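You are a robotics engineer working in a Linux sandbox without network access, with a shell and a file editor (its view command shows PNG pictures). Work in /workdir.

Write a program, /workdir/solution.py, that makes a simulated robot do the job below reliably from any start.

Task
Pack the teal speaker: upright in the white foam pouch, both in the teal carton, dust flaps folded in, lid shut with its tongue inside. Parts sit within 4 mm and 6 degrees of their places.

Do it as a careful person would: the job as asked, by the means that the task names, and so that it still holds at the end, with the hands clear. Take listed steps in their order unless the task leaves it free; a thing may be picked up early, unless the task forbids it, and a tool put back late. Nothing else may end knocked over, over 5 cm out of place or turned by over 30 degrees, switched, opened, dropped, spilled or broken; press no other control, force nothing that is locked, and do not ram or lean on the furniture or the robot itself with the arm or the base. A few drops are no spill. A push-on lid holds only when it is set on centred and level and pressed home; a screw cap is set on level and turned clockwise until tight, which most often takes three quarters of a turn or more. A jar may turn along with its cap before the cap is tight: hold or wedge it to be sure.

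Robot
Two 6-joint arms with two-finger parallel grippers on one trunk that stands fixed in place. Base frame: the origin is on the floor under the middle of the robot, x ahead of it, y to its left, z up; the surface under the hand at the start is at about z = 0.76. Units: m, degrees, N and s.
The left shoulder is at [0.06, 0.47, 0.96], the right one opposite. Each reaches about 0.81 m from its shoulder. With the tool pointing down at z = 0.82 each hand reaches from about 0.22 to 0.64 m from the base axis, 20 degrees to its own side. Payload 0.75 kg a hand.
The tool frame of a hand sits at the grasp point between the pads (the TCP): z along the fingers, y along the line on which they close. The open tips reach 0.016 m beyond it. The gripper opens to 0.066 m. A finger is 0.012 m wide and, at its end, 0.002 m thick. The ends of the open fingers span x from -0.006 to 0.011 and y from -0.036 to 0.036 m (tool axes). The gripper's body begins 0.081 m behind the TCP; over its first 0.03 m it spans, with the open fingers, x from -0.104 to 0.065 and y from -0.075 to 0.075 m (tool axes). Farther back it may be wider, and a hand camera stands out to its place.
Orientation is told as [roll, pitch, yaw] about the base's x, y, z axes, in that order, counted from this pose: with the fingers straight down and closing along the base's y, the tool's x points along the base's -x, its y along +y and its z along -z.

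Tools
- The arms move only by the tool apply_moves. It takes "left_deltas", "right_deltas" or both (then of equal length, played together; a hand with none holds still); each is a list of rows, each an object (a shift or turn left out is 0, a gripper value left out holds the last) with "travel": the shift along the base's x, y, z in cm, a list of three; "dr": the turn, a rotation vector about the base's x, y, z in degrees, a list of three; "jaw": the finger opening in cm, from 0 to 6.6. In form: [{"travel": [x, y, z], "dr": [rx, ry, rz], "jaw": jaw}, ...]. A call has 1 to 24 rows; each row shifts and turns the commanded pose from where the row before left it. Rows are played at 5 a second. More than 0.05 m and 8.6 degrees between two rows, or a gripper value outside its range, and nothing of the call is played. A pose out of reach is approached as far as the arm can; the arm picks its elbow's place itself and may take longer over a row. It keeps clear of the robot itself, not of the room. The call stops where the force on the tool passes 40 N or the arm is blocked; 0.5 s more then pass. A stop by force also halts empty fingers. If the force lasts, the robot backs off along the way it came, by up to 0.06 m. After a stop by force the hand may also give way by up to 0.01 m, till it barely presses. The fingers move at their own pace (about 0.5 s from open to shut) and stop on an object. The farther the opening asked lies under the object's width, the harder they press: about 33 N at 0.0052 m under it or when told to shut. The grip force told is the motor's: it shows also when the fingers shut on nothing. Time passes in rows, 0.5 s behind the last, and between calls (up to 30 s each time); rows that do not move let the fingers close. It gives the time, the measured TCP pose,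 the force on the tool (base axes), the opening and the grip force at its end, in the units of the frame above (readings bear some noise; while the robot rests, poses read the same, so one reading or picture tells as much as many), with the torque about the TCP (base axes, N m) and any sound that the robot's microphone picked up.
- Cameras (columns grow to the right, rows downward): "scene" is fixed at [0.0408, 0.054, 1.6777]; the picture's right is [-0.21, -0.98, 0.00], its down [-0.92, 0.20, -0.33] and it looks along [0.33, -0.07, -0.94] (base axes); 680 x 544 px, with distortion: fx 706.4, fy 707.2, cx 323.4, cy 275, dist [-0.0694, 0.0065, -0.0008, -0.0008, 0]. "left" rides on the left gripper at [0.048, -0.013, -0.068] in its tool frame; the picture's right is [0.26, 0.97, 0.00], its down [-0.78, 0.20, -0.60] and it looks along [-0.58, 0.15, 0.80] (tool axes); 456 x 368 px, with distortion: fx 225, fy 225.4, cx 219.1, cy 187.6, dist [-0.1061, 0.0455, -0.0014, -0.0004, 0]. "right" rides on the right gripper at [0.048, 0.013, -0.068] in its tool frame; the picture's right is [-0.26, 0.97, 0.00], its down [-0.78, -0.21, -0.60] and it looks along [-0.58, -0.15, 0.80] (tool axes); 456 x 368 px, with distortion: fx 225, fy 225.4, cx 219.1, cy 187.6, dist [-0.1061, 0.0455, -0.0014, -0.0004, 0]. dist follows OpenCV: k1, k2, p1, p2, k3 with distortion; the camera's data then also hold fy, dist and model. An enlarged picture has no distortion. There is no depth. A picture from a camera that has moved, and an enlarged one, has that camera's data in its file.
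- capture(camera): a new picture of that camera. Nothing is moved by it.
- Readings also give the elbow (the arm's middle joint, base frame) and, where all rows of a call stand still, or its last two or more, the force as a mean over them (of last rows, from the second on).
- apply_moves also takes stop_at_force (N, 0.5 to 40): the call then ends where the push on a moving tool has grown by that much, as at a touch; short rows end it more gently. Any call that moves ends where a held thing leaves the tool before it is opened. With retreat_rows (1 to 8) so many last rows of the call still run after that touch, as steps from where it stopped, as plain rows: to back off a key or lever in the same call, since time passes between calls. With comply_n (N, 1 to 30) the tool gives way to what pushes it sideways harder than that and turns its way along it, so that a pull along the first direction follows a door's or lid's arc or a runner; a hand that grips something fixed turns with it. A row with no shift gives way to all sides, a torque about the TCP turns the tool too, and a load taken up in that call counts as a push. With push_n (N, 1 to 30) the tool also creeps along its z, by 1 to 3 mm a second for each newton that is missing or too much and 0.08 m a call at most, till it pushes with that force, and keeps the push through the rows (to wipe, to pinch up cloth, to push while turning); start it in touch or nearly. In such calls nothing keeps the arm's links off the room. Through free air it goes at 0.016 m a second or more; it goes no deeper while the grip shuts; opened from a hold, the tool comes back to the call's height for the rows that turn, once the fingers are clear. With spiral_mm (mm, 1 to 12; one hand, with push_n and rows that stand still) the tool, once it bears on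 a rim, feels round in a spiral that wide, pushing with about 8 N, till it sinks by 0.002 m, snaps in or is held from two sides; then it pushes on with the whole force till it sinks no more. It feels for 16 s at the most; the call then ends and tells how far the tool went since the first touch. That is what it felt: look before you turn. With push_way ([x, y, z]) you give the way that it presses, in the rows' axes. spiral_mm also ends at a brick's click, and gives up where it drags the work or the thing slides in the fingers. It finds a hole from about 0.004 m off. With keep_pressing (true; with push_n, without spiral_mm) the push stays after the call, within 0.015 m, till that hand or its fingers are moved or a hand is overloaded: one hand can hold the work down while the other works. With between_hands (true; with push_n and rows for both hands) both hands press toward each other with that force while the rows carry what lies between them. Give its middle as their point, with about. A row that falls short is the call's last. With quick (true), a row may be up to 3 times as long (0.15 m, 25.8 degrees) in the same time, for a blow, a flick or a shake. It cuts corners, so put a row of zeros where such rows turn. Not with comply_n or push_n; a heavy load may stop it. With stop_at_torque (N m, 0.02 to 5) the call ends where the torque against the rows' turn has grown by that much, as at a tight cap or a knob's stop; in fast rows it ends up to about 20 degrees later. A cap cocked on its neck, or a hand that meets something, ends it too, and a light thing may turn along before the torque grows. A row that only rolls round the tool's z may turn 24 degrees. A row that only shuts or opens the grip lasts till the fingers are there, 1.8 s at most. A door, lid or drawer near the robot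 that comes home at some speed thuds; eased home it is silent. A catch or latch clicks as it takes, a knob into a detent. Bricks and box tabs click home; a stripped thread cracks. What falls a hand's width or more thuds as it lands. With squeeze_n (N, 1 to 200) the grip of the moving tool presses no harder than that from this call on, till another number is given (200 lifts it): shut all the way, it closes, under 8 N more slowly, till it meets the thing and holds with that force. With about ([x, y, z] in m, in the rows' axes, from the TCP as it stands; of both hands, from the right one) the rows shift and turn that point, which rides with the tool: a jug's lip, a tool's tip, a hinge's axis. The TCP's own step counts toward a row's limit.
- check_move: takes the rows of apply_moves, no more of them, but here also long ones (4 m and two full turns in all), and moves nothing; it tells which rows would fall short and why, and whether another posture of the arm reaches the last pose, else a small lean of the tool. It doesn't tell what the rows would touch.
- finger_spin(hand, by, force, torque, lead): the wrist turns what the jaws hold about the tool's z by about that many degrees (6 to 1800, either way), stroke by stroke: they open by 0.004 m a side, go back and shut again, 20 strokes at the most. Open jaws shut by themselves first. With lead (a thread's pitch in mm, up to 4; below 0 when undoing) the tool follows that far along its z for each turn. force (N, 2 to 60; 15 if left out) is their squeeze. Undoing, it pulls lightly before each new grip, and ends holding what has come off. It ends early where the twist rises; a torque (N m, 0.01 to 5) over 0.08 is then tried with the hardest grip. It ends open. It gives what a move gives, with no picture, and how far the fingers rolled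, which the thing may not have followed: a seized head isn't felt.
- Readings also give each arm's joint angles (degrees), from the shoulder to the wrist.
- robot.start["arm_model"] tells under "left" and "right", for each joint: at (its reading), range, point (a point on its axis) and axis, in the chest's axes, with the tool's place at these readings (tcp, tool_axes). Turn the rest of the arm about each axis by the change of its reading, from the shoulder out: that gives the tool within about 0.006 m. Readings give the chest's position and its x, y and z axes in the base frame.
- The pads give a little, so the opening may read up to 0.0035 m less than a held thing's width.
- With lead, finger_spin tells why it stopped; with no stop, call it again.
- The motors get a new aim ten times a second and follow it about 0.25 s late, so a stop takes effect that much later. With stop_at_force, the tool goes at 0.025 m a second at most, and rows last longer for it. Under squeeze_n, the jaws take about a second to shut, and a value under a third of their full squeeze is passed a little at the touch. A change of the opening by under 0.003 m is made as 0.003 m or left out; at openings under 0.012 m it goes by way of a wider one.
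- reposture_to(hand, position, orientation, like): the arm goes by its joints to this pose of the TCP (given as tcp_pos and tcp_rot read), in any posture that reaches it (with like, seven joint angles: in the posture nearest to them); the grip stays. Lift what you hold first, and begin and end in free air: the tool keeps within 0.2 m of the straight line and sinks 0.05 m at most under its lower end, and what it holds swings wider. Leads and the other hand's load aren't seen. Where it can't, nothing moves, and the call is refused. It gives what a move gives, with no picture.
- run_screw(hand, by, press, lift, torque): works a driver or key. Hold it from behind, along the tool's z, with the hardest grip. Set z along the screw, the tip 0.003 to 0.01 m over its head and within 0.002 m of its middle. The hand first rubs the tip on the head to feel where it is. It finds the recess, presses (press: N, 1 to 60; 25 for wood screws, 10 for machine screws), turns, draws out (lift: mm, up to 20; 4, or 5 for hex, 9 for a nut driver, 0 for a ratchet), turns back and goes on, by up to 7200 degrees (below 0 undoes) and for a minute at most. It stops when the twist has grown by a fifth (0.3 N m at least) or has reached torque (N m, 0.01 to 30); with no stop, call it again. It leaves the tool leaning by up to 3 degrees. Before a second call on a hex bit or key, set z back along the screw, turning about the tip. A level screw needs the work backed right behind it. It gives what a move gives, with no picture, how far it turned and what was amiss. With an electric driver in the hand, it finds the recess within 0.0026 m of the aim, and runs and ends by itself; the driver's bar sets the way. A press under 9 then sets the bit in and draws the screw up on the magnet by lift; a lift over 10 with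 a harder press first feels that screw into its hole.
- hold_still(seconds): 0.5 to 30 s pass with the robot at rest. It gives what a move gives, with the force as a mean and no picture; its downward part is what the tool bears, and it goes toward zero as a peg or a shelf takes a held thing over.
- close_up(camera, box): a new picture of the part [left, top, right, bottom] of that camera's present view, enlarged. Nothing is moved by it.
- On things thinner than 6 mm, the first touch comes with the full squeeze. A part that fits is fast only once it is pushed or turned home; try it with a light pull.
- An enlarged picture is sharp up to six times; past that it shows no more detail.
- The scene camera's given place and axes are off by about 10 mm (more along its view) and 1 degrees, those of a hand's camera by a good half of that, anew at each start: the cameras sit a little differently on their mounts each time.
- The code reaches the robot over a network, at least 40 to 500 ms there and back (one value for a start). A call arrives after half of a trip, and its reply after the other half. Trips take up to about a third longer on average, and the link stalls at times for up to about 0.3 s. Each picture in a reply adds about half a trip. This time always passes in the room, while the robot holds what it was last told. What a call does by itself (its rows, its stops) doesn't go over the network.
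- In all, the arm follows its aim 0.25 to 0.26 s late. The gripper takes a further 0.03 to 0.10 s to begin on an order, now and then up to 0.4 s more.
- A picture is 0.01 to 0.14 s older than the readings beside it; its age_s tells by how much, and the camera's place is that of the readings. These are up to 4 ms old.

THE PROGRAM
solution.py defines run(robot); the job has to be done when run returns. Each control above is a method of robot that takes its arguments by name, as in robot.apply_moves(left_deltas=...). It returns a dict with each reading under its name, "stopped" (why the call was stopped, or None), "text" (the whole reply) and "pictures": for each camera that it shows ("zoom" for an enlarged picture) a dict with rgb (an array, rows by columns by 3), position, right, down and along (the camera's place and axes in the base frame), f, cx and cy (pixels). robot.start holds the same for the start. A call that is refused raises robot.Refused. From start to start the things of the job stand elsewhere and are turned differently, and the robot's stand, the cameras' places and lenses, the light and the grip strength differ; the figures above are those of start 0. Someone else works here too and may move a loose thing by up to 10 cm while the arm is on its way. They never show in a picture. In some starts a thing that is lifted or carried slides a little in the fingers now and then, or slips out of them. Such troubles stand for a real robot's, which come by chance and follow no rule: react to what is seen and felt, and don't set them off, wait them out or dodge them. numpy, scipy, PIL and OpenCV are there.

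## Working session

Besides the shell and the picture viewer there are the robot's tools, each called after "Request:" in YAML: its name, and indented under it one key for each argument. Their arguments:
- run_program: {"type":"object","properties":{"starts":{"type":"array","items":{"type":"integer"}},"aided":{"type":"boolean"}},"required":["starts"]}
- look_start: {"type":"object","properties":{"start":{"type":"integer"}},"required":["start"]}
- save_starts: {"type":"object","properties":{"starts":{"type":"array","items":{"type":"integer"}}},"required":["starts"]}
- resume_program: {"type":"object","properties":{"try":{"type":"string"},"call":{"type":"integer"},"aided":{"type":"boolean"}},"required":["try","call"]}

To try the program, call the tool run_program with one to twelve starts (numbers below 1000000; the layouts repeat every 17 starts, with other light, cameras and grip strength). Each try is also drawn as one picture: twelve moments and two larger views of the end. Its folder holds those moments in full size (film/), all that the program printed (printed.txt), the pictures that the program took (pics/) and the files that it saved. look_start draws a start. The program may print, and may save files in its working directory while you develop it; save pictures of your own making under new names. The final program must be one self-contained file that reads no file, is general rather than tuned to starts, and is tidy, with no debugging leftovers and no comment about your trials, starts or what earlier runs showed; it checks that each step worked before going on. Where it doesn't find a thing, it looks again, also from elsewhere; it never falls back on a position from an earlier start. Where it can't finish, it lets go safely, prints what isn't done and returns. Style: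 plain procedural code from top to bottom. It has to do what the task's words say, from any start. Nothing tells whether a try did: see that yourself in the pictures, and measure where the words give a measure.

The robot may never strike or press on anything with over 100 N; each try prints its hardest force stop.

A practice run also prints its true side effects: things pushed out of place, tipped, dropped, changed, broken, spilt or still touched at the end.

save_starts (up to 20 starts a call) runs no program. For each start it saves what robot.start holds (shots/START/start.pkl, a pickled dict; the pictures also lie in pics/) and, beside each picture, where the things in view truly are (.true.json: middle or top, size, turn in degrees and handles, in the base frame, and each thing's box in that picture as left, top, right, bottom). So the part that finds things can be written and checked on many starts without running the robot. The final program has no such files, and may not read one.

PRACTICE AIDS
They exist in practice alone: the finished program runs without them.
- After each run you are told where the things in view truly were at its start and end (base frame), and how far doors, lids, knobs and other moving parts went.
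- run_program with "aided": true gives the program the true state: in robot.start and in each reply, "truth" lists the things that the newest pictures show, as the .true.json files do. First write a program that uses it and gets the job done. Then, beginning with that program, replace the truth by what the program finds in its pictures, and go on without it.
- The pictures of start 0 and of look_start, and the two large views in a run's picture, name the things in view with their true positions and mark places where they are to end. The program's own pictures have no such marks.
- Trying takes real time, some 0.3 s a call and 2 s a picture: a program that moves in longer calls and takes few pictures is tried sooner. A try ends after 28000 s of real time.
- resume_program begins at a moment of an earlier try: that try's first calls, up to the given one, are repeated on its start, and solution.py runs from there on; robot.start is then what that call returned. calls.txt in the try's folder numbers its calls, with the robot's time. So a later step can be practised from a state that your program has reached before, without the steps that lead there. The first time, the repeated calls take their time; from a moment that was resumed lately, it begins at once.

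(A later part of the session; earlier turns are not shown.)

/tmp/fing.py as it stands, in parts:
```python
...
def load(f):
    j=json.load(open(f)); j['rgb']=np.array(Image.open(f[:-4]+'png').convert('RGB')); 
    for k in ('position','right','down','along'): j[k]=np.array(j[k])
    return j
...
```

```bash
cd /workdir; cat dev/dbg.py dev/exp.py dev/sol_dbg.py dev/lid.sh dev/show.sh; ls runs; cat shots/0/*.true.json 2>/dev/null | head -5; ls shots/0 shots/0/pics
```

```text
"""Development wrapper: logs truth, calls and fit overlays of main.py."""
import sys, time, pickle, os; sys.path.insert(0, '/workdir')
import numpy as np, cv2
import main as m
from main import *
from PIL import Image
np.set_printoptions(precision=2, suppress=True, linewidth=200)
S = dict(truth={}, n=0, calls=0, out=open('dbg.txt', 'w'), t0=time.time(), fits=[])
NAMES = {'teal carton': 'carton', 'white foam pouch': 'pouch', 'teal speaker': 'speaker', 'left teal dust flap': 'f+', 'right teal dust flap': 'f-', 'teal carton lid': 'lid', 'tongue of the teal carton': 'tongue'}
def log(*a):
    print(f"[{S['calls']}]", *a, file=S['out'], flush=True)
def note(r):
    for t in r.get('truth') or []:
        if t['name'] in NAMES: S['truth'][NAMES[t['name']]] = t
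def state(only=None):
    o = []
    for n, t in sorted(S['truth'].items()):
        if only and n not in only: continue
        o.append(f"{n} {t['now']}" if 'now' in t else f"{n[:3]} {np.round(np.array(t['centre'])*1000).astype(int).tolist()} {t.get('yaw')} t{t.get('tilt')}")
    return ' '.join(o)
FOLDS = ('f+', 'f-', 'lid', 'tongue')
def true_pose(n):
    t = S['truth'][n]; return frame(rz(t['yaw']*DEG), [*t['centre'][:2], t['centre'][2]-t['size'][2]/2])
def six(T): x = to_six(T); return np.r_[x[:3]*1000, x[3:]/DEG]
class TimeUp(Exception): pass
class Proxy:
    def __init__(s, robot): s.r = robot; s.start = robot.start; s.Refused = robot.Refused; note(robot.start)
    def __getattr__(s, k):
        f = getattr(s.r, k)
        def call(**kw):
            r = f(**kw); S['calls'] += 1; note(r); S['clock'] = r.get('clock', S.get('clock', 0)); S['reply'] = r
            extra = [l for l in r['text'].split('\n') if l and not l.startswith(('left_', 'right_', 'chest', 'clock', 'taken', 'left joints', 'right joints', 'truth')) and 'times;' not in l]
            extra = [l for l in extra if not l.startswith('stops so far')]
            if r.get('stopped') or extra: log('  !', k, r.get('stopped'), ' | '.join(extra)[:300])
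            if S['clock'] > S.get('limit', 9e9) and not S.get('over'): S['over'] = True; raise TimeUp()
            return r
        return call
def overlay(pic, mesh, T, others, q):
    img = pic['rgb'].copy()
    try: e = m.outline(mesh, T, others)
    except Exception: return
    for p, s in zip(pixels(pic, apply(T, e['P'])), is_strong(e)):
        if np.abs(p).max() < 3000: cv2.circle(img, tuple(np.round(p*16).astype(int)), 16, (255, 0, 0) if s else (0, 0, 255), -1, cv2.LINE_AA, 4)
    cv2.putText(img, f"{S['n']} c{S['calls']} q{q:.2f}", (4, 16), 0, 0.55, (255, 255, 0), 2)
    Image.fromarray(img).save(f"fit_{S['n']:03d}.jpg", quality=85); S['n'] += 1
_fit = m.fit
def fit(pic, build, T, form, others, *a, **k):
    U, f, q = _fit(pic, build, T, form, others, *a, **k); overlay(pic, build(f), U, others, q); S['q'] = q; S['form'] = f; S.setdefault('qs', []).append(q)
    return U, f, q
m.fit = fit
def wrap(name, before=None, after=None):
    f = getattr(m, name)
    def g(*a, **k):
        x = before(*a, **k) if before else None
        try: r = f(*a, **k)
        except Trouble as e: log('FAIL', name, e, 'fit', S['n']-1, round(S.get('q', 0), 2)); raise
        if after: after(x, r, *a, **k)
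        return r
    setattr(m, name, g); globals()[name] = g
def clock(): return S.get('clock', 0)
def now(): return f't={clock()} real={time.time()-S["t0"]:.0f}'
def after_look(before, r, arm, things, name, *a, **k):
    if r[1] is None: return log('look', arm['side'][0], name, 'fit', S['n']-1, f"q{S['q']:.2f}", 'NONE')
    T = hand(arm) @ arm['mount'] @ r[1]
    log('look', arm['side'][0], name, 'fit', S['n']-1, f"q{S['q']:.2f}", 'change', six(inv(before) @ things[name]['pose'])[[0, 1, 2, 5]].round(1), 'tilt', (T[:2, 2]/DEG).round(1),
        *(('vs truth', ((things[name]['pose']-true_pose(name))[:3, 3]*1000).round(1)) if name in S['truth'] else ()),
        *(('folds', (things[name]['form']/DEG).round(1), state(FOLDS)) if name == 'carton' and not arm['held'] else ()))
wrap('look', lambda arm, things, name, *a, **k: things[name]['pose'], after_look)
wrap('find_fingers', None, lambda x, r, arm: log('fingers', arm['side'][0], f'q{S["q"]:.2f}', six(inv(arm['given']) @ arm['mount'])[:3]))
wrap('find_on_bench', None, lambda x, r, pic, view, thing: log('bench', thing['name'], 'fit', S['n']-1, f"q{S.get('q', 0):.2f}", None if r is None else six(r)[[0, 1, 5]].round(), state([thing['name']])))
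err = lambda arm, H, point: ((apply(hand(arm), point)-apply(H, point))*1000).round(1)
def before_settle(arm, H, point, **k): S['settle'] = (H, point, [err(arm, H, point)])
def after_settle(x, r, arm, H, point, **k): log('  settle', *S.pop('settle')[2], 'turn', six(inv(H) @ hand(arm))[3:].round(1), 'elbow', round(arm['q'][2]/DEG))
wrap('settle', before_settle, after_settle)
wrap('drive', None, lambda x, r, arm, *a, **k: 'settle' in S and S['settle'][2].append(err(arm, *S['settle'][:2])))
wrap('set_jaw', None, lambda x, r, arm, gap, **k: log('  jaw', gap, k, arm['gap'], r.get(arm['side']+'_finger_force'), state(['carton', 'pouch', 'speaker', 'lid', 'tongue'] if len(S['world'][1]) == 1 else ['pouch', 'speaker'])))
wrap('lower', None, lambda x, r, arm, above, H, point: log('  lower', r, err(arm, H, point)))
wrap('measure_hold', lambda arm, *a: arm['hold'], lambda x, r, arm, *a: log('  hold', r, 'fit', S['n']-1, f"q{S['q']:.2f}", 'gap', arm['gap'], 'change', six(inv(x @ shift(z=0.08)) @ arm['hold'] @ shift(z=0.08)).round(1), 'tips', (apply(inv(arm['hold']), TIP)*1000).round(1)))
wrap('next_move', None, lambda x, r, *a: log('== move', r[0], r[1]['side'], 'pitch', round(tilt_of(frame(DOWN) @ r[2])/DEG), r[3] if isinstance(r[3], str) else six(r[3])[[0, 1, 5]].round(), now()))
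def rel(a, b):
    if a not in S['truth'] or b not in S['truth']: return ''
    x = six(inv(true_pose(b)) @ true_pose(a)); return np.r_[x[:3], (x[5]+90) % 180-90].round(1)
wrap('is_seated', None, lambda x, r, arm, things, name, c: log('SEAT', name, r, 'q', np.round(S['qs'][-2:], 2), 'seen', ((things[c]['contents'][0]['V'][:128].mean(0)-speaker_mesh()['V'][:128].mean(0))*1000).round(1) if r else '', 'true', rel('speaker', 'pouch'), rel('pouch', 'carton') if c == 'carton' else ''))
wrap('side_view', None, lambda x, r, *a: log('  side view firmness', round(r[0], 1)))
wrap('nudge', None, lambda x, r, arm, step: log('  nudge', (step*1000).round(1)))
wrap('survey', None, lambda x, r, arms, things, bench, pic: log('area', bench['area'].ravel().round(3)*1000, 'error', bench['error']*1000))
def checkpoint(tag):
    arms, things, bench = S['world']
    pickle.dump(([{k: v for k, v in arm.items() if k != 'robot'} for arm in arms], things, bench, S['truth']), open(f"ck_{S['calls']}.pkl", 'wb'))
    log('CK', tag, state(), *(('IN', rel('speaker', 'pouch'), rel('pouch', 'carton')) if len(things) == 1 else ()), now())
def restore(robot, run, call):
    arms, things, bench, truth = pickle.load(open(f'/workdir/runs/{run}/ck_{call}.pkl', 'rb'))
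    S['calls'] = call; S['truth'] = truth; robot = Proxy(robot)
    for arm in arms: arm['robot'] = robot
    S['world'] = arms, things, bench
    return robot, arms, things, bench
wrap('take_stock', lambda robot, arms, things, bench: S.update(world=(arms, things, bench)), lambda x, r, *a: checkpoint('stock'))
for name in ('pick', 'carry', 'fold_flap', 'raise_lid', 'get_behind_lid', 'lower_lid', 'tuck_tongue', 'shut_lid'):
    wrap(name, None, lambda x, r, *a, name=name, **k: checkpoint(name))
wrap('watch_lid', None, lambda x, r, *a, **k: log('  watch lid', round(r[0]/DEG, 1), 'tips', (r[1]*1000).round(1)))
wrap('push_lid', None, lambda x, r, arm, angle: log('  push', round(angle/DEG, 1), 'tips', (apply(inv(arm['carton']) @ hand(arm), TIP)*1000).round(1), 'F', S['reply'].get(arm['side']+'_force')))
wrap('follow', None, lambda x, r, arm, poses, **k: log('  follow miss', err(arm, poses[-1], TIP), 'elbow', round(arm['q'][2]/DEG), state(['carton', 'lid', 'tongue'])))
import sys; sys.path.insert(0, '/workdir/dev')
import dbg
from dbg import *
def run(robot):
    robot, arms, things, bench = restore(robot, '034_start10', 171)
    front, rear = arms
    now = lambda k: S['truth'][k]['now']
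    def say(tag): log('##', tag, S.get('clock'), 'lid', now('lid'), 'tongue', now('tongue'), 'flaps', now('f+'), now('f-'))
    def wait(s): robot.hold_still(seconds=s); m.drive(rear, [], touching=True)
    def free(tag): say(tag + ' held'); m.push_lid(rear, 45 * DEG); wait(2); say(tag + ' free')
    wait(30); free('30 s inside')
    m.push_lid(rear, -5 * DEG); wait(15); free('15 s outside at 0')
    m.push_lid(rear, 7 * DEG); wait(20); free('20 s outside over 0')
    m.push_lid(rear, -14 * DEG); wait(10); free('10 s hard')
    # press near the hinge
    place = rear['carton']
    def top(y, z): return tips_at(place, [0, y, z], np.pi / 2, -20 * DEG)
    m.push_lid(rear, 45 * DEG)
    m.move(rear, [top(-0.020, 0.165)], step=0.015)
    m.move(rear, [top(-0.020, 0.110)], step=0.008, touching=True); wait(10); say('near hinge held %s' % S['reply']['right_force'])
    m.move(rear, [top(-0.020, 0.165)], step=0.008); wait(2); say('near hinge free')
    m.move(rear, [top(-0.031, 0.140)], step=0.015)
    m.move(rear, [top(-0.031, 0.105)], step=0.008, touching=True); wait(10); say('on hinge held %s' % S['reply']['right_force'])
    m.move(rear, [top(-0.031, 0.165)], step=0.008); wait(2); say('on hinge free')
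    log('##', state())
import sys, os; sys.path.insert(0, '/workdir/dev')
import dbg
def run(robot):
    dbg.S['limit'] = 620
    try: dbg.m.run(dbg.Proxy(robot))
    except dbg.TimeUp: print('time up')
    dbg.log('END', dbg.state(), dbg.now())
#!/bin/sh
# lid.sh RUN FROM TO : only lid and tongue truths
awk -v a=${2:-0} -v b=${3:-99999} '{n=substr($1,2)+0} n>=a && n<=b' /workdir/runs/$1/dbg.txt | python3 -c "
import sys, re
out = []
for l in sys.stdin:
    m = re.search(r'lid (-?[\d.]+) .*tongue (-?[\d.]+)', l); n = l.split()[0][1:-1]
    tag = 'look' if ' look ' in l else l.split()[2] if ' CK ' in l else 'fol' if 'follow' in l else 'jaw' if ' jaw ' in l else None
    if 'FAIL' in l: out.append('FAIL')
    if ' push ' in l: out[-1] += '(p%s)' % l.split()[2]
    if m and tag and tag != 'look': out.append('%s:%s %.0f/%.0f' % (n, tag[:5], float(m[1]), float(m[2])))
    elif m and tag: out.append('%.0f/%.0f' % (float(m[1]), float(m[2])))
print(' | '.join(out))"
#!/bin/sh
# show.sh RUN FROM TO : condensed log between two call numbers
awk -v a=${2:-0} -v b=${3:-99999} '{n=substr($1,2)+0} n>=a && n<=b' /workdir/runs/$1/dbg.txt | grep -v "None stops so far\|bench\|fingers [lr]\|FAIL \(drive\|carry\)" | sed 's/  */ /g; s/\[ /[/g; s/ \]/]/g; s/ tilt \[[^]]*\]//; s/ real=.*//; s/ turn \[[^]]*\]//; s/; the commanded pose.*//' | cut -c1-${W:-190}
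002_start0
003_start16
004_start3
005_start3
006_start0
007_start3
008_start3
009_start3
010_start1
010_start8
011_start1
011_start8
012_start1
012_start5
012_start8
013_start0
013_start1
013_start5
013_start8
014_start5
015_start5
016_start5
017_start5
018_start5
019_start5
020_start5
021_start5
022_start5
023_start5
024_start5
025_start5
026_start5
027_start5
028_start5
029_start5
030_start5
032_start0
032_start1
032_start2
032_start4
032_start5
032_start6
033_start0
033_start1
033_start15
033_start2
033_start4
033_start5
033_start6
033_start7
034_start10
034_start3
034_start8
034_start9
035_start10
036_start10
shots/0:
pics
start.pkl

shots/0/pics:
000_left.json
000_left.png
000_left.true.json
000_right.json
000_right.png
000_right.true.json
000_scene.json
000_scene.png
000_scene.true.json
```

```bash
cd /workdir; python3 -c "
import json
d=json.load(open('shots/0/pics/000_scene.true.json'))
for t in (d if isinstance(d,list) else d.get('things',d)): print(t)
"; ls runs/034_start9; cat runs/034_start9/printed.txt | tail -20; grep -h -i "sound\|click\|thud" runs/*/dbg.txt | cut -c1-200 | sort | uniq -c | sort -rn | head -20
```

```text
{'name': 'teal carton', 'centre': [0.386, 0.155, 0.819], 'size': [0.113, 0.07, 0.118], 'yaw': -56.0, 'tilt': 0, 'foot_top_z': [0.76, 0.877], 'box': [110, 199, 228, 325]}
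{'name': 'white foam pouch', 'centre': [0.435, -0.034, 0.805], 'size': [0.101, 0.062, 0.09], 'yaw': 177.0, 'tilt': 0, 'foot_top_z': [0.76, 0.85], 'box': [279, 156, 337, 256]}
{'name': 'teal speaker', 'centre': [0.297, -0.122, 0.808], 'size': [0.087, 0.052, 0.096], 'yaw': 43.0, 'tilt': 0, 'foot_top_z': [0.76, 0.856], 'box': [357, 249, 436, 329]}
{'name': 'right teal dust flap', 'centre': [0.347, 0.21, 0.889], 'handles': [[0.343, 0.219, 0.899]], 'moves': 'turns', 'axis': [-0.83, -0.56, 0.0], 'pivot': [0.355, 0.202, 0.876], 'now': 132.0, 'shut_open': [0.0, 90.0], 'box': [96, 262, 148, 304]}
{'name': 'teal carton lid', 'centre': [0.337, 0.122, 0.899], 'handles': [[0.321, 0.111, 0.916]], 'moves': 'turns', 'axis': [0.56, -0.83, 0.0], 'pivot': [0.358, 0.136, 0.878], 'now': 140.1, 'shut_open': [0.0, 90.0], 'box': [147, 235, 243, 318]}
{'name': 'tongue of the teal carton', 'centre': [0.32, 0.111, 0.926], 'moves': 'turns', 'axis': [-0.56, 0.83, 0.0], 'pivot': [0.315, 0.108, 0.921], 'now': 100.0, 'shut_open': [90.0, 0.0], 'box': [166, 245, 241, 317]}
{'name': 'left teal dust flap', 'centre': [0.422, 0.098, 0.889], 'handles': [[0.429, 0.092, 0.899]], 'moves': 'turns', 'axis': [0.83, 0.56, 0.0], 'pivot': [0.417, 0.109, 0.876], 'now': 132.0, 'shut_open': [0.0, 90.0], 'box': [179, 185, 225, 235]}
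{'name': 'right dust flap', 'centre': [0.621, 0.268, 0.894], 'handles': [[0.62, 0.268, 0.907]], 'moves': 'turns', 'axis': [-1.0, -0.02, 0.0], 'pivot': [0.62, 0.268, 0.876], 'now': 90.0, 'shut_open': [0.0, 90.0], 'box': [44, 76, 58, 124]}
{'name': 'tuck flap', 'centre': [0.653, 0.213, 0.952], 'moves': 'turns', 'axis': [0.02, -1.0, 0.0], 'pivot': [0.655, 0.213, 0.945], 'now': 12.0, 'shut_open': [90.0, 0.0], 'box': [37, 28, 121, 50]}
{'name': 'left dust flap', 'centre': [0.623, 0.156, 0.894], 'handles': [[0.621, 0.156, 0.907]], 'moves': 'turns', 'axis': [1.0, 0.02, 0.0], 'pivot': [0.621, 0.156, 0.876], 'now': 90.0, 'shut_open': [0.0, 90.0], 'box': [128, 52, 143, 107]}
{'name': 'volume knob', 'centre': [0.554, 0.083, 0.85], 'handles': [[0.554, 0.083, 0.851]], 'moves': 'turns', 'axis': [0.0, 0.0, -1.0], 'pivot': [0.554, 0.083, 0.845], 'now': 60.0, 'shut_open': [0.0, 120.0], 'box': [194, 122, 212, 139]}
{'name': 'carton lid', 'centre': [0.655, 0.213, 0.911], 'handles': [[0.655, 0.213, 0.937]], 'moves': 'turns', 'axis': [-0.02, 1.0, 0.0], 'pivot': [0.655, 0.213, 0.878], 'now': 90.0, 'shut_open': [0.0, 90.0], 'box': [41, 33, 135, 83]}
{'name': 'volume knob', 'centre': [0.565, -0.157, 0.85], 'handles': [[0.565, -0.157, 0.851]], 'moves': 'turns', 'axis': [0.0, 0.0, -1.0], 'pivot': [0.565, -0.157, 0.845], 'now': 60.0, 'shut_open': [0.0, 120.0], 'box': [367, 84, 383, 101]}
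{'name': 'power key', 'centre': [0.557, 0.056, 0.846], 'handles': [[0.557, 0.056, 0.848]], 'moves': 'slides', 'axis': [0.0, 0.0, -1.0], 'now': -0.0, 'shut_open': [0.0, 0.002], 'box': [217, 121, 230, 131]}
{'name': 'power key', 'centre': [0.562, -0.064, 0.846], 'handles': [[0.562, -0.064, 0.848]], 'moves': 'slides', 'axis': [0.0, 0.0, -1.0], 'now': -0.0, 'shut_open': [0.0, 0.002], 'box': [304, 103, 316, 112]}
{'name': 'volume knob', 'centre': [0.563, -0.037, 0.85], 'handles': [[0.563, -0.037, 0.851]], 'moves': 'turns', 'axis': [0.0, 0.0, -1.0], 'pivot': [0.563, -0.037, 0.845], 'now': 60.0, 'shut_open': [0.0, 120.0], 'box': [282, 100, 298, 117]}
calls.txt
ck_101.pkl
ck_109.pkl
ck_122.pkl
ck_137.pkl
ck_144.pkl
ck_149.pkl
ck_158.pkl
ck_165.pkl
ck_173.pkl
ck_185.pkl
ck_19.pkl
ck_207.pkl
ck_211.pkl
ck_29.pkl
ck_36.pkl
ck_46.pkl
ck_61.pkl
ck_71.pkl
ck_78.pkl
dbg.txt
film
film.png
fit_000.jpg
fit_001.jpg
fit_002.jpg
fit_003.jpg
fit_004.jpg
fit_005.jpg
fit_006.jpg
fit_007.jpg
fit_008.jpg
fit_009.jpg
fit_010.jpg
fit_011.jpg
fit_012.jpg
fit_013.jpg
fit_014.jpg
fit_015.jpg
fit_016.jpg
fit_017.jpg
fit_018.jpg
fit_019.jpg
fit_020.jpg
fit_021.jpg
fit_022.jpg
fit_023.jpg
fit_024.jpg
fit_025.jpg
fit_026.jpg
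fit_027.jpg
fit_028.jpg
fit_029.jpg
fit_030.jpg
fit_031.jpg
fit_032.jpg
fit_033.jpg
fit_034.jpg
fit_035.jpg
fit_036.jpg
fit_037.jpg
fit_038.jpg
fit_039.jpg
fit_040.jpg
fit_041.jpg
fit_042.jpg
fit_043.jpg
fit_044.jpg
fit_045.jpg
fit_046.jpg
fit_047.jpg
fit_048.jpg
fit_049.jpg
fit_050.jpg
fit_051.jpg
fit_052.jpg
fit_053.jpg
fit_054.jpg
fit_055.jpg
fit_056.jpg
fit_057.jpg
fit_058.jpg
fit_059.jpg
fit_060.jpg
fit_061.jpg
fit_062.jpg
fit_063.jpg
fit_064.jpg
fit_065.jpg
fit_066.jpg
fit_067.jpg
fit_068.jpg
fit_069.jpg
fit_070.jpg
fit_071.jpg
fit_072.jpg
fit_073.jpg
fit_074.jpg
fit_075.jpg
fit_076.jpg
fit_077.jpg
fit_078.jpg
fit_079.jpg
fit_080.jpg
fit_081.jpg
fit_082.jpg
fit_083.jpg
fit_084.jpg
fit_085.jpg
fit_086.jpg
fit_087.jpg
fit_088.jpg
fit_089.jpg
fit_090.jpg
fit_091.jpg
fit_092.jpg
fit_093.jpg
fit_094.jpg
fit_095.jpg
fit_096.jpg
fit_097.jpg
fit_098.jpg
fit_099.jpg
fit_100.jpg
fit_101.jpg
fit_102.jpg
fit_103.jpg
pics
printed.txt
solution.py
Going on from a new look: the right arm was stopped: stopped in row 8 (right hand): the held thing left the tool; the commanded pose is now the measured one
      5 [215]   ! apply_moves None heard: thud
      5 [180]   ! apply_moves None heard: thud
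      5 [174]   ! apply_moves None heard: thud
      5 [141]   ! apply_moves None heard: thud
      4 [216]   ! apply_moves None heard: thud
      4 [213]   ! apply_moves None heard: thud
      4 [197]   ! apply_moves None heard: thud
      4 [195]   ! apply_moves None heard: thud
      4 [188]   ! apply_moves None heard: thud
      4 [179]   ! apply_moves None heard: thud, thud
      4 [172]   ! apply_moves None heard: thud
      3 [294]   ! apply_moves None heard: thud
      3 [283]   ! apply_moves None heard: thud
      3 [268]   ! apply_moves None heard: thud
      3 [264]   ! apply_moves None heard: thud, thud
      3 [259]   ! apply_moves None heard: thud
      3 [245]   ! apply_moves None heard: thud
      3 [240]   ! apply_moves None heard: thud
      3 [239]   ! apply_moves None heard: thud
      3 [232]   ! apply_moves None heard: thud
```

```bash
cd /workdir; for r in 034_start9 033_start7 034_start10 034_start8 034_start3; do echo == $r; sh dev/lid.sh $r 120 999; done
```

```text
== 034_start9
122:pick 143/100 | 142/100 | 137:carry 142/100 | 142/100 | 143:fol 142/100 | 144:fold_ 142/100 | 148:fol 142/100 | 149:fold_ 142/100 | 142/100 | 155:jaw 144/74 | 156:fol 90/17 | 157:jaw 101/36 | 158:raise 101/36 | 101/36 | 101/36 | 165:get_b 101/36 | 172:fol 51/37(p46.0) | 173:lower 50/37 | 174:fol 27/38(p26.0) | 27/38 | 177:fol 19/38(p20.2) | 19/38 | 19/38 | 181:fol 21/106 | 21/106 | 183:fol 2/89(p4.2) | 2/89 | 185:tuck_ 2/90 | 186:fol -0/88(p-5.0) | 187:fol 29/58(p29.0) | 30/58 | 190:fol -0/0(p-5.0) | 191:fol 30/23(p29.0) | 30/23 | 194:fol 14/23(p17.0) | 14/23 | 196:fol 19/24(p22.0) | 19/24 | 20/24 | 201:fol 26/79 | 26/79 | 26/104 | 205:fol -0/88(p2.0) | -0/88 | 207:tuck_ -0/88 | 208:fol -0/88(p-5.0) | 209:fol 0/88(p29.0) | 0/88 | 211:shut_ 0/88 | 213:jaw 0/88 | 215:jaw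 0/88 | 217:jaw 0/88 | 220:jaw 0/88
== 033_start7
138:pick 146/100 | 145:carry 146/100 | 146/100 | 146/100 | 156:pick 147/100 | 147/100 | 164:carry 147/100 | 147/100 | 180:pick 147/100 | 147/100 | 201:carry 147/100 | 147/100 | 207:fold_ 147/100 | 211:fold_ 147/100 | 148/100 | 221:raise 107/55 | 107/55 | 107/55 | 229:get_b 107/55(p46.0) | 235:lower 45/55(p26.0) | 19/56 | 19/56 | 19/98 | 19/104(p11.2) | 1/89 | 247:tuck_ 1/89(p4.8)(p32.0) | 24/66(p29.6) | 24/66(p26.6) | 29/66(p18.3) | 10/66 | 10/66 | 10/79 | 7/72 | 7/72 | 6/70(p9.8) | 2/45 | 270:tuck_ 3/45(p5.0)(p24.3) | 16/28(p28.8) | 20/28 | 21/28 | 24/91 | 24/104(p8.9) | -0/88 | 287:tuck_ 0/88(p3.9)(p34.8) | 0/88 | 291:shut_ 0/88
== 034_start10
142/100 | 121:carry 142/100 | 142/100 | 128:fol 142/100 | 129:fold_ 142/100 | 133:fol 142/100 | 134:fold_ 142/100 | 142/100 | 141:jaw 144/74 | 142:fol 88/17 | 143:jaw 100/36 | 144:raise 100/36 | 100/36 | 100/36 | 151:get_b 100/36 | 158:fol 51/37(p46.0) | 159:lower 51/37 | 160:fol 28/37(p26.0) | 27/37 | 163:fol 20/38(p20.2) | 20/38 | 20/38 | 167:fol 20/105 | 20/105 | 169:fol 3/109(p4.7) | 2/90 | 171:tuck_ 2/90 | 172:fol -0/88(p-5.0) | 173:fol 29/60(p29.0) | 30/60 | 176:fol -0/0(p-5.0) | 177:fol 29/23(p29.0) | 30/23 | 180:fol 19/23(p19.9) | 18/23 | 19/23 | 184:fol 19/102 | 19/103 | 19/110 | 188:fol 8/110(p5.8) | 6/110 | 190:tuck_ 5/92 | 191:fol -0/88(p-5.0) | 192:fol 29/64(p29.0) | 30/64 | 195:fol -0/0(p-5.0) | 196:fol 28/23(p29.0) | 29/23 | 199:fol 20/23(p20.7) | 20/23 | 20/24 | 204:fol 20/104 | 20/105 | 206:fol 9/109(p4.7) | 8/110 | 208:tuck_ 5/92 | 209:fol -0/88(p-5.0) | 210:fol 30/62(p29.0) | 30/61 | 213:fol -0/0(p-5.0) | 214:fol 29/23(p29.0) | 30/23 | 217:fol 20/23(p20.5) | 20/23 | 20/23 | 221:fol 20/105 | 20/106 | 223:fol 9/110(p4.5) | 7/110 | 225:tuck_ 5/92 | 226:fol -0/88(p-5.0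) | 227:fol 30/62(p29.0) | 29/62 | FAIL | 231:jaw 30/62 | 233:jaw 30/62 | 235:jaw 30/62 | 238:jaw 30/62
== 034_start8
142/100 | 122:carry 142/100 | 142/100 | 128:fol 142/100 | 129:fold_ 142/100 | 133:fol 143/100 | 134:fold_ 143/100 | 143/100 | 141:jaw 144/75 | 142:fol 87/15 | 143:jaw 99/34 | 144:raise 99/34 | 99/34 | 99/34 | 152:get_b 99/34 | 157:fol 46/35(p46.0) | 158:lower 46/35 | 159:fol 24/36(p26.0) | 24/36 | 162:fol 19/36(p22.6) | 19/36 | 18/36 | 167:fol 18/98 | 18/98 | 18/108 | 171:fol 6/110(p8.9) | 6/110 | 173:tuck_ 5/92 | 174:fol -0/88(p-5.0) | 175:fol 25/63(p29.0) | 26/62 | 178:fol -0/0(p-5.0) | 179:fol 25/23(p29.0) | 26/23 | 182:fol 23/23(p24.2) | 22/23 | 184:fol 18/23(p22.1) | 18/23 | 18/23 | 189:fol 18/68 | 18/68 | 20/107 | 193:fol 1/90(p6.7) | 1/89 | 195:tuck_ 1/89 | 196:fol -0/88(p-5.0) | 197:fol 23/58(p29.0) | 24/58 | 200:fol -0/0(p-5.0) | 201:fol 24/23(p29.0) | 25/23 | 204:fol 24/23(p24.1) | 21/23 | 21/23 | 209:fol 22/72 | 22/72 | 23/110 | 213:fol 6/109(p6.1) | 5/110 | 215:tuck_ 5/92 | 216:fol -0/88(p-5.0) | 217:fol 24/63(p29.0) | 24/63 | 220:fol -0/0(p-5.0) | 221:fol 24/23(p29.0) | 25/23 | 224:fol 21/23(p24.8) | 21/23 | 21/23 | 228:fol 23/75 | 23/75 | 22/110 | 232:fol 8/110(p6.9) | 5/110 | 234:tuck_ 5/92 | 235:fol -0/88(p-5.0) | 236:fol 25/64(p29.0) | 25/64 | FAIL | 240:jaw 25/64 | 242:jaw 25/64 | 244:jaw 25/64 | 247:jaw 25/64
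== 034_start3
120:raise 100/35 | 100/35 | 100/35 | 127:get_b 100/35 | 132:fol 49/36(p46.0) | 133:lower 49/36 | 134:fol 26/36(p26.0) | 26/37 | 137:fol 22/37(p21.4) | 21/37 | 21/37 | 141:fol 22/103 | 22/103 | 143:fol 2/90(p4.1) | 2/90 | 145:tuck_ 2/90 | 146:fol -0/88(p-5.0) | 147:fol 29/57(p29.0) | 29/57 | 150:fol -0/0(p-5.0) | 151:fol 27/23(p29.0) | 28/23 | 154:fol 21/23(p21.9) | 21/23 | 22/23 | 159:fol 22/101 | 22/101 | 161:fol 3/103(p4.4) | 2/90 | 163:tuck_ 2/90 | 164:fol -0/88(p-5.0) | 165:fol 27/56(p29.0) | 28/56 | 168:fol -0/0(p-5.0) | 169:fol 28/23(p29.0) | 29/24 | 172:fol 19/24(p20.7) | 19/24 | 19/24 | 176:fol 11/29 | FAIL | FAIL | FAIL | FAIL | 180:jaw 6/5 | 182:jaw 19/23 | 184:jaw 19/23 | 186:jaw 30/24 | 187:stock 30/24 | 30/24 | 30/24 | 194:get_b 30/24 | 195:fol 26/24(p26.0) | 25/24 | 198:fol 19/24(p21.4) | 19/24 | 19/24 | 202:fol 21/72 | 21/72 | 21/110 | 206:fol 4/105(p5.7) | 4/91 | 208:tuck_ 5/92 | 209:fol -0/88(p-5.0) | 210:fol 28/60(p29.0) | 29/60 | 213:fol -0/0(p-5.0) | 214:fol 27/24(p29.0) | 28/24 | 217:fol 21/24(p21.7) | 21/24 | 21/24 | 224:fol 22/97 | 22/97 | 22/107 | 228:fol 5/110(p4.7) | 5/110 | 230:tuck_ 3/91 | 231:fol -0/88(p-5.0) | 232:fol 27/58(p29.0) | 27/58 | 235:fol -0/0(p-5.0) | 236:fol 27/24(p29.0) | 28/24 | 239:fol 21/24(p21.9) | 20/24 | 20/24 | 243:fol 21/99 | 21/99 | 245:fol 6/110(p6.1) | 5/110 | 247:tuck_ 4/92 | 248:fol -0/88(p-5.0) | 249:fol 27/59(p29.0) | 28/58 | 252:fol -0/0(p-5.0) | 253:fol 26/24(p29.0) | 27/24 | 256:fol 20/24(p22.5) | 20/24 | 20/24 | 260:fol 21/94 | 21/94 | 21/106 | 264:fol 4/98(p6.2) | 4/91 | 266:tuck_ 3/91 | 267:fol -0/88(p-5.0) | 268:fol 26/58(p29.0) | 26/58 | FAIL | 272:jaw 26/58 | 274:jaw 26/58 | 276:jaw 26/58 | 278:jaw 30/58 | 279:stock 30/58 | 30/58 | 30/58 | 286:get_b 30/58 | 287:fol 25/58(p26.0) | 25/57 | 290:fol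 20/57(p21.9) | 20/57 | 20/57 | 294:fol 20/101 | 20/101 | 296:fol 5/110(p5.8) | 5/103 | 298:tuck_ 4/92 | 299:fol -0/88(p-5.0) | 300:fol 28/60(p29.0) | 29/60 | 303:fol -0/0(p-5.0) | 304:fol 27/24(p29.0) | 28/24 | 307:fol 21/24(p22.0) | 21/24 | 21/24 | 311:fol 22/104 | 22/104 | 313:fol 2/94(p4.9) | 2/90 | 315:tuck_ 2/90 | 316:fol -0/88(p-5.0) | 317:fol 27/57(p29.0) | 28/57 | 320:fol -0/0(p-5.0) | 321:fol 26/24(p29.0) | 26/24 | 324:fol 19/24(p21.3) | 19/24 | 19/24 | 328:fol 20/98 | 20/98 | 20/110 | 332:fol 7/110(p6.7) | 7/110 | 334:tuck_ 6/92
```

```bash
cd /workdir; grep -h "lid" runs/020_start5/dbg.txt | sed 's/  */ /g' | cut -c1-200 | head -70; echo; cat runs/020_start5/solution.py | head -90
```

```text
[168] car [362, 104, 819] 1.0 t0 f+ 133.2 f- 133.0 lid 152.2 pou [360, 104, 809] -2.0 t0 spe [358, 105, 816] -3.0 t0 tongue 100.4
[215] checkpoint 215 car [362, 106, 819] 1.0 t0 f+ 3.3 f- 3.3 lid 18.5 pou [359, 106, 809] -1.0 t0 spe [358, 106, 816] -2.0 t0 tongue 81.9 t=408.1 real=430
[268] checkpoint 268 car [368, 98, 819] 2.0 t0 f+ 3.9 f- 3.9 lid 22.5 pou [366, 97, 809] 0.0 t0 spe [364, 97, 816] -2.0 t0 tongue 18.7 t=470.9 real=745

import sys; sys.path.insert(0, '/workdir/dev')
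from exp import *
def run(robot):
    x = X(robot); L, R = x.arms; carton = x.carton; robot = x.robot
    def folds(*f): carton['folds'] = np.array(f)*DEG; shape(carton, carton_mesh(carton['folds'])); carton['mesh'] = dict(carton['mesh'], E=carton['shell']['E'])
    now = lambda k: S['truth'][k]['now']
    folds(133, 133, 152.5, 100)
    view_from_above(L, x.things, 'carton')
    place = frame(rz(0), [0.35, 0.10, TABLE])
    def vertical(p): return min((frame(f[:3, :3] @ DOWN, p) @ frame(p=-TIP) for f in FLIPS), key=lambda g: abs(joints_for(L, carton['pose'] @ g)[5]))
    grip = vertical([0, 0.03425, 0.103])
    over = lambda z: within_reach(L, shift(z=z) @ carton['pose'] @ grip, TIP, 25*DEG)
    move(L, [over(0.025)], jaw=0.026); settle(L, over(0.025), TIP); move(L, [over(0)], step=0.012)
    set_jaw(L, 0, squeeze_n=20)
    move(L, [over(0.012), shift(z=0.012) @ place @ grip], step=0.012)
    move(L, [shift(z=-0.001) @ place @ grip], step=0.008, touching=True)
    carton['pose'] = levelled(hand(L) @ inv(grip), 0); carton['touches'] += 1
    set_jaw(L, 0.02); move(L, [shift(z=0.04) @ hand(L)], step=0.015, squeeze_n=200)
    view_from_above(L, x.things, 'carton'); log(state()); CL = carton['pose']
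    grip = vertical(apex(152.5*DEG) + [0, 0, 0.002])
    move(L, [over(0.03)], jaw=0.036); settle(L, over(0.03), TIP); move(L, [over(0.002)], step=0.012); settle(L, over(0), TIP, below=0.002); x.see('at tongue', over(0)); log(tilt_of(hand(L) @ frame(DOWN))/DEG)
    set_jaw(L, 0, squeeze_n=15); x.see('pinched'); robot.hold_still(seconds=4); x.see('held')
    set_jaw(L, 0.036); x.see('open'); x.up(); assert now('tongue') < 88
    x.flaps()
    poses = x.poses_for(HINGES[2], stroke(LID_LENGTH+0.004, (now('lid')-2)*DEG, 84*DEG), WIDE)
    move(L, [lifted(L, poses[0], OVER_ALL+0.01), shift(y=-0.008, z=0.03) @ poses[0], shift(y=-0.008) @ poses[0]], jaw=WIDE)
    drive(L, [joints_for(L, H) for H in poses[1:]], touching=True); x.see('prefold'); x.up(0.22); assert now('lid') < 110
    folds(42, 42, now('lid'), now('tongue'))
    hold = lambda z, y=0.015: CL @ slanted([0, y, 0.1205+z], 90*DEG, 60*DEG)
    move(L, [hold(0.06, 0.10)], jaw=0.062)
    try: look(L, x.things, 'carton'); CL = carton['pose']
    except Trouble: pass
    CR = CL; push = lambda a, r=0.052: CR @ slanted(arc(r, a*DEG), -90*DEG, 60*DEG)
    move(R, [shift(y=-0.07, z=0.02) @ push(115)])
    try: look(R, x.things, 'carton'); CR = carton['pose']
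    except Trouble: pass
    pickle.dump((CL, CR), open('poses.pkl', 'wb'))
    move(L, [hold(0.03)], step=0.015); settle(L, hold(0.03), TIP, within=0.002)
    move(L, [hold(0)], step=0.012, touching=True); x.see('hold', hold(0))
    move(R, [push(115)], jaw=0.0); settle(R, push(115), TIP, within=0.002)
    def go(a, b):
        r = drive(R, [joints_for(R, push(u)) for u in np.linspace(a, b, int(abs(a-b)/4)+2)[1:]], touching=True); S['F'] = r['right_force']
        x.see(f'push {b} {err(R, push(b), TIP)}')
    go(115, 48)
    move(L, [hold(0.008, 0.05), hold(0.008, 0.07)], step=0.015); x.see('released')
    go(48, 20); checkpoint(x.arms, x.things)
    corner = TIP - [0.005, 0, 0]
    tuck = lambda y, z=0.1225: CL @ slanted([0, y+0.0025, z-0.0043], 90*DEG, 60*DEG)
    move(L, [tuck(0.047)], step=0.01); settle(L, tuck(0.047), TIP, below=0.001); x.see('before', tuck(0.047))
    for y in np.arange(0.040, 0.022, -0.0015):
        drive(L, [joints_for(L, tuck(y))], touching=True, rest=1); x.see(f'tuck {y*1000:.1f}', tuck(y))
        if now('tongue') > 97.5: break
    at = 20
    while now('lid') > 10.5 and at > 4:
        go(at, at-3); at -= 3
    move(L, [tuck(0.06)], step=0.01); x.see('away')
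    go(at, -3); robot.hold_still(seconds=1)
    move(R, [shift(z=0.06) @ hand(R)]); x.see('end'); robot.hold_still(seconds=10); x.see('later')
    checkpoint(x.arms, x.things)
```

```bash
cd /workdir; for r in 034_start8 034_start10 034_start9 034_start3 033_start6 033_start7 033_start0 033_start1 033_start2 033_start4 033_start5 033_start15; do echo == $r; grep -h "CK \(fold_flap\|raise_lid\|lower_lid\)\|END" runs/$r/dbg.txt | sed 's/  */ /g; s/pou .*tongue/tongue/; s/ IN .*//' | cut -c1-150; done
```

```text
== 034_start8
[129] CK fold_flap car [353, 135, 819] 5.0 t0 f+ 40.8 f- 132.1 lid 142.5 tongue 100.0
[134] CK fold_flap car [353, 135, 819] 5.0 t0 f+ 41.2 f- 38.9 lid 142.6 tongue 100.0
[144] CK raise_lid car [353, 134, 819] 5.0 t0 f+ 41.7 f- 39.6 lid 98.9 tongue 34.4
[158] CK lower_lid car [353, 134, 819] 5.0 t0 f+ 8.5 f- 8.5 lid 45.9 tongue 35.3
[260] END car [355, 134, 819] 4.0 t0 f+ 4.3 f- 4.3 lid 25.3 tongue 63.6 t=639.0 real=2135
== 034_start10
[129] CK fold_flap car [341, 132, 819] 5.0 t0 f+ 39.9 f- 132.1 lid 142.0 tongue 100.0
[134] CK fold_flap car [341, 132, 819] 5.0 t0 f+ 40.2 f- 38.3 lid 142.1 tongue 100.1
[144] CK raise_lid car [342, 133, 819] 6.0 t0 f+ 40.7 f- 38.8 lid 99.7 tongue 35.8
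[159] CK lower_lid car [342, 133, 819] 6.0 t0 f+ 10.0 f- 10.0 lid 50.7 tongue 36.8
[245] END car [342, 132, 819] 6.0 t0 f+ 5.1 f- 5.1 lid 29.6 tongue 62.4 t=624.8 real=2017
== 034_start9
[144] CK fold_flap car [334, 125, 819] 3.0 t0 f+ 41.0 f- 132.1 lid 142.0 tongue 100.1
[149] CK fold_flap car [334, 124, 819] 3.0 t0 f+ 41.3 f- 39.4 lid 142.1 tongue 100.1
[158] CK raise_lid car [334, 125, 819] 3.0 t0 f+ 41.9 f- 40.1 lid 101.3 tongue 36.3
[173] CK lower_lid car [334, 125, 819] 3.0 t0 f+ 9.8 f- 9.8 lid 50.3 tongue 37.3
[222] END car [335, 126, 819] 3.0 t0 f+ 0.6 f- 0.6 lid 0.0 tongue 87.8 t=391.5 real=1179
== 034_start3
[107] CK fold_flap car [371, 136, 819] 3.0 t0 f+ 43.2 f- 132.1 lid 143.8 tongue 100.0
[111] CK fold_flap car [371, 136, 819] 3.0 t0 f+ 43.5 f- 41.2 lid 143.9 tongue 100.0
[120] CK raise_lid car [372, 135, 819] 2.0 t0 f+ 44.0 f- 41.7 lid 99.7 tongue 35.2
[133] CK lower_lid car [372, 135, 819] 2.0 t0 f+ 9.4 f- 9.4 lid 48.8 tongue 36.2
[335] END car [376, 133, 819] -2.0 t0 f+ 0.6 f- 0.6 lid -0.0 tongue 87.8 t=620.8 real=2248
== 033_start6
[129] CK fold_flap car [359, 135, 819] 5.0 t0 f+ -0.0 f- 132.0 lid 141.7 tongue 100.0
[133] CK fold_flap car [359, 135, 819] 5.0 t0 f+ 41.5 f- -0.0 lid 141.9 tongue 100.0
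[143] CK raise_lid car [362, 138, 819] 5.0 t0 f+ 51.0 f- 39.6 lid 105.0 tongue 56.8
[158] CK lower_lid car [362, 138, 819] 5.0 t0 f+ 8.9 f- 8.9 lid 47.2 tongue 57.4
[314] END car [362, 137, 819] 5.0 t0 f+ 3.7 f- 3.7 lid 21.2 tongue 67.3 t=620.1 real=2082
== 033_start7
[207] CK fold_flap car [347, 133, 819] 6.0 t0 f+ -0.0 f- 132.3 lid 147.0 tongue 100.1
[211] CK fold_flap car [347, 133, 819] 6.0 t0 f+ 41.4 f- -0.0 lid 147.1 tongue 100.1
[221] CK raise_lid car [355, 133, 819] 6.0 t0 f+ 43.2 f- 40.2 lid 106.7 tongue 54.8
[235] CK lower_lid car [355, 133, 819] 7.0 t0 f+ 8.3 f- 8.3 lid 45.0 tongue 55.4
[301] END car [356, 132, 819] 6.0 t0 f+ 0.6 f- 0.6 lid 0.0 tongue 87.8 t=541.8 real=1715
== 033_start0
[136] CK fold_flap car [345, 138, 819] 4.0 t0 f+ -0.0 f- 132.2 lid 141.4 tongue 100.1
[140] CK fold_flap car [345, 138, 819] 4.0 t0 f+ 40.8 f- -0.0 lid 141.5 tongue 100.1
[149] CK raise_lid car [352, 138, 819] 4.0 t0 f+ 47.7 f- 39.1 lid 103.0 tongue 55.6
[165] CK lower_lid car [352, 138, 819] 4.0 t0 f+ 8.6 f- 8.6 lid 46.1 tongue 56.3
[309] END car [353, 135, 819] 3.0 t0 f+ 3.7 f- 3.7 lid 21.4 tongue 67.0 t=621.1 real=2165
== 033_start1
[134] CK fold_flap car [402, 138, 819] 5.0 t0 f+ -0.0 f- 132.1 lid 141.1 tongue 100.0
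[138] CK fold_flap car [402, 138, 819] 5.0 t0 f+ 41.7 f- -0.0 lid 141.2 tongue 100.1
[148] CK raise_lid car [407, 140, 819] 5.0 t0 f+ 46.1 f- 40.2 lid 104.3 tongue 55.8
[160] CK lower_lid car [407, 140, 819] 5.0 t0 f+ 9.1 f- 9.1 lid 48.0 tongue 56.4
[355] END car [408, 139, 819] 5.0 t0 f+ 3.7 f- 3.4 lid 19.5 tongue 67.2 t=621.2 real=2281
== 033_start2
[157] CK fold_flap car [344, 126, 819] 5.0 t0 f+ 0.3 f- 132.0 lid 141.5 tongue 100.0
[161] CK fold_flap car [344, 126, 819] 5.0 t0 f+ 42.5 f- -0.0 lid 141.6 tongue 100.0
[170] CK raise_lid car [344, 126, 819] 5.0 t0 f+ 52.4 f- 40.7 lid 103.8 tongue 53.8
[184] CK lower_lid car [344, 126, 819] 5.0 t0 f+ 9.5 f- 9.5 lid 49.1 tongue 54.5
[356] END car [346, 121, 819] 4.0 t0 f+ 5.1 f- 5.1 lid 29.6 tongue 65.1 t=620.3 real=2242
== 033_start4
[133] CK fold_flap car [409, 144, 819] 5.0 t0 f+ -0.0 f- 132.1 lid 140.9 tongue 100.0
[137] CK fold_flap car [409, 144, 819] 5.0 t0 f+ 41.7 f- -0.0 lid 141.0 tongue 100.0
[146] CK raise_lid car [414, 147, 819] 6.0 t0 f+ 47.4 f- 39.3 lid 101.8 tongue 54.6
[158] CK lower_lid car [414, 147, 819] 6.0 t0 f+ 9.1 f- 9.1 lid 48.0 tongue 55.4
[317] END car [414, 146, 819] 6.0 t0 f+ 5.1 f- 5.1 lid 29.6 tongue 65.3 t=622.5 real=2135
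== 033_start5
[138] CK fold_flap car [358, 141, 819] 5.0 t0 f+ -0.0 f- 132.1 lid 142.3 tongue 100.0
[142] CK fold_flap car [358, 141, 819] 5.0 t0 f+ 41.1 f- -0.0 lid 142.4 tongue 100.0
[152] CK raise_lid car [360, 142, 819] 7.0 t0 f+ 51.0 f- 39.3 lid 99.6 tongue 54.4
[166] CK lower_lid car [360, 142, 819] 7.0 t0 f+ 9.4 f- 9.4 lid 49.0 tongue 55.2
[302] END car [361, 141, 819] 6.0 t0 f+ 5.1 f- 5.1 lid 29.7 tongue 65.5 t=620.1 real=2130
== 033_start15
[130] CK fold_flap car [344, 132, 819] 6.0 t0 f+ -0.0 f- 132.1 lid 141.5 tongue 100.0
[134] CK fold_flap car [344, 132, 819] 6.0 t0 f+ 41.4 f- -0.0 lid 141.6 tongue 100.0
[144] CK raise_lid car [355, 134, 819] 7.0 t0 f+ 46.3 f- 40.0 lid 99.3 tongue 52.4
[157] CK lower_lid car [355, 134, 819] 7.0 t0 f+ 8.7 f- 8.7 lid 46.5 tongue 53.0
[347] END car [355, 133, 819] 7.0 t0 f+ 3.6 f- 0.6 lid -0.0 tongue 87.8 t=620.5 real=2242
```

```bash
cd /workdir; for r in 035_start10 036_start10 023_start5 025_start5 030_start5; do echo == $r; grep -h "##\|lid" runs/$r/dbg.txt | grep -v "look\|follow" | sed 's/  */ /g; s/pou .*spe [^t]*t0//' | cut -c1-150 | head -40; done
```

```text
== 035_start10
== 036_start10
[173] ## 30 s inside held 419.5 lid 0.4 tongue 88.2 flaps 1.0 1.0
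[176] ## 30 s inside free 427.0 lid 29.9 tongue 59.8 flaps 1.0 1.0
[179] ## 15 s outside at 0 held 448.0 lid -0.0 tongue 0.4 flaps 1.0 1.0
[182] ## 15 s outside at 0 free 455.9 lid 29.5 tongue 19.6 flaps 1.0 1.0
[185] ## 20 s outside over 0 held 481.1 lid 3.7 tongue 20.7 flaps 1.0 1.0
[188] ## 20 s outside over 0 free 488.3 lid 29.5 tongue 20.8 flaps 1.0 1.0
[191] ## 10 s hard held 504.6 lid -0.0 tongue 0.4 flaps 1.0 1.0
[194] ## 10 s hard free 513.0 lid 29.5 tongue 19.6 flaps 1.0 1.0
[199] ## near hinge held [0.3, -2.1, 16.2] 534.0 lid 23.2 tongue 20.4 flaps 1.0 1.0
[202] ## near hinge free 541.0 lid 35.1 tongue 20.5 flaps 1.0 1.0
[206] ## on hinge held [-0.7, -1.7, -0.5] 557.6 lid 35.1 tongue 20.5 flaps 1.0 1.0
[209] ## on hinge free 565.5 lid 35.1 tongue 20.5 flaps 1.0 1.0
[209] ## car [345, 146, 819] 6.0 t0 f+ 1.0 f- 1.0 lid 35.1  tongue 20.5
== 023_start5
== 025_start5
[190] checkpoint 190 car [358, 148, 819] 25.0 t0 f+ 148.4 f- 148.4 lid 26.8  tongue 100.5 t=456.1 real=678
== 030_start5
[300] checkpoint 300 car [362, 106, 819] 1.0 t0 f+ 4.4 f- 0.6 lid 0.0  tongue 87.8 t=515.2 real=383
```

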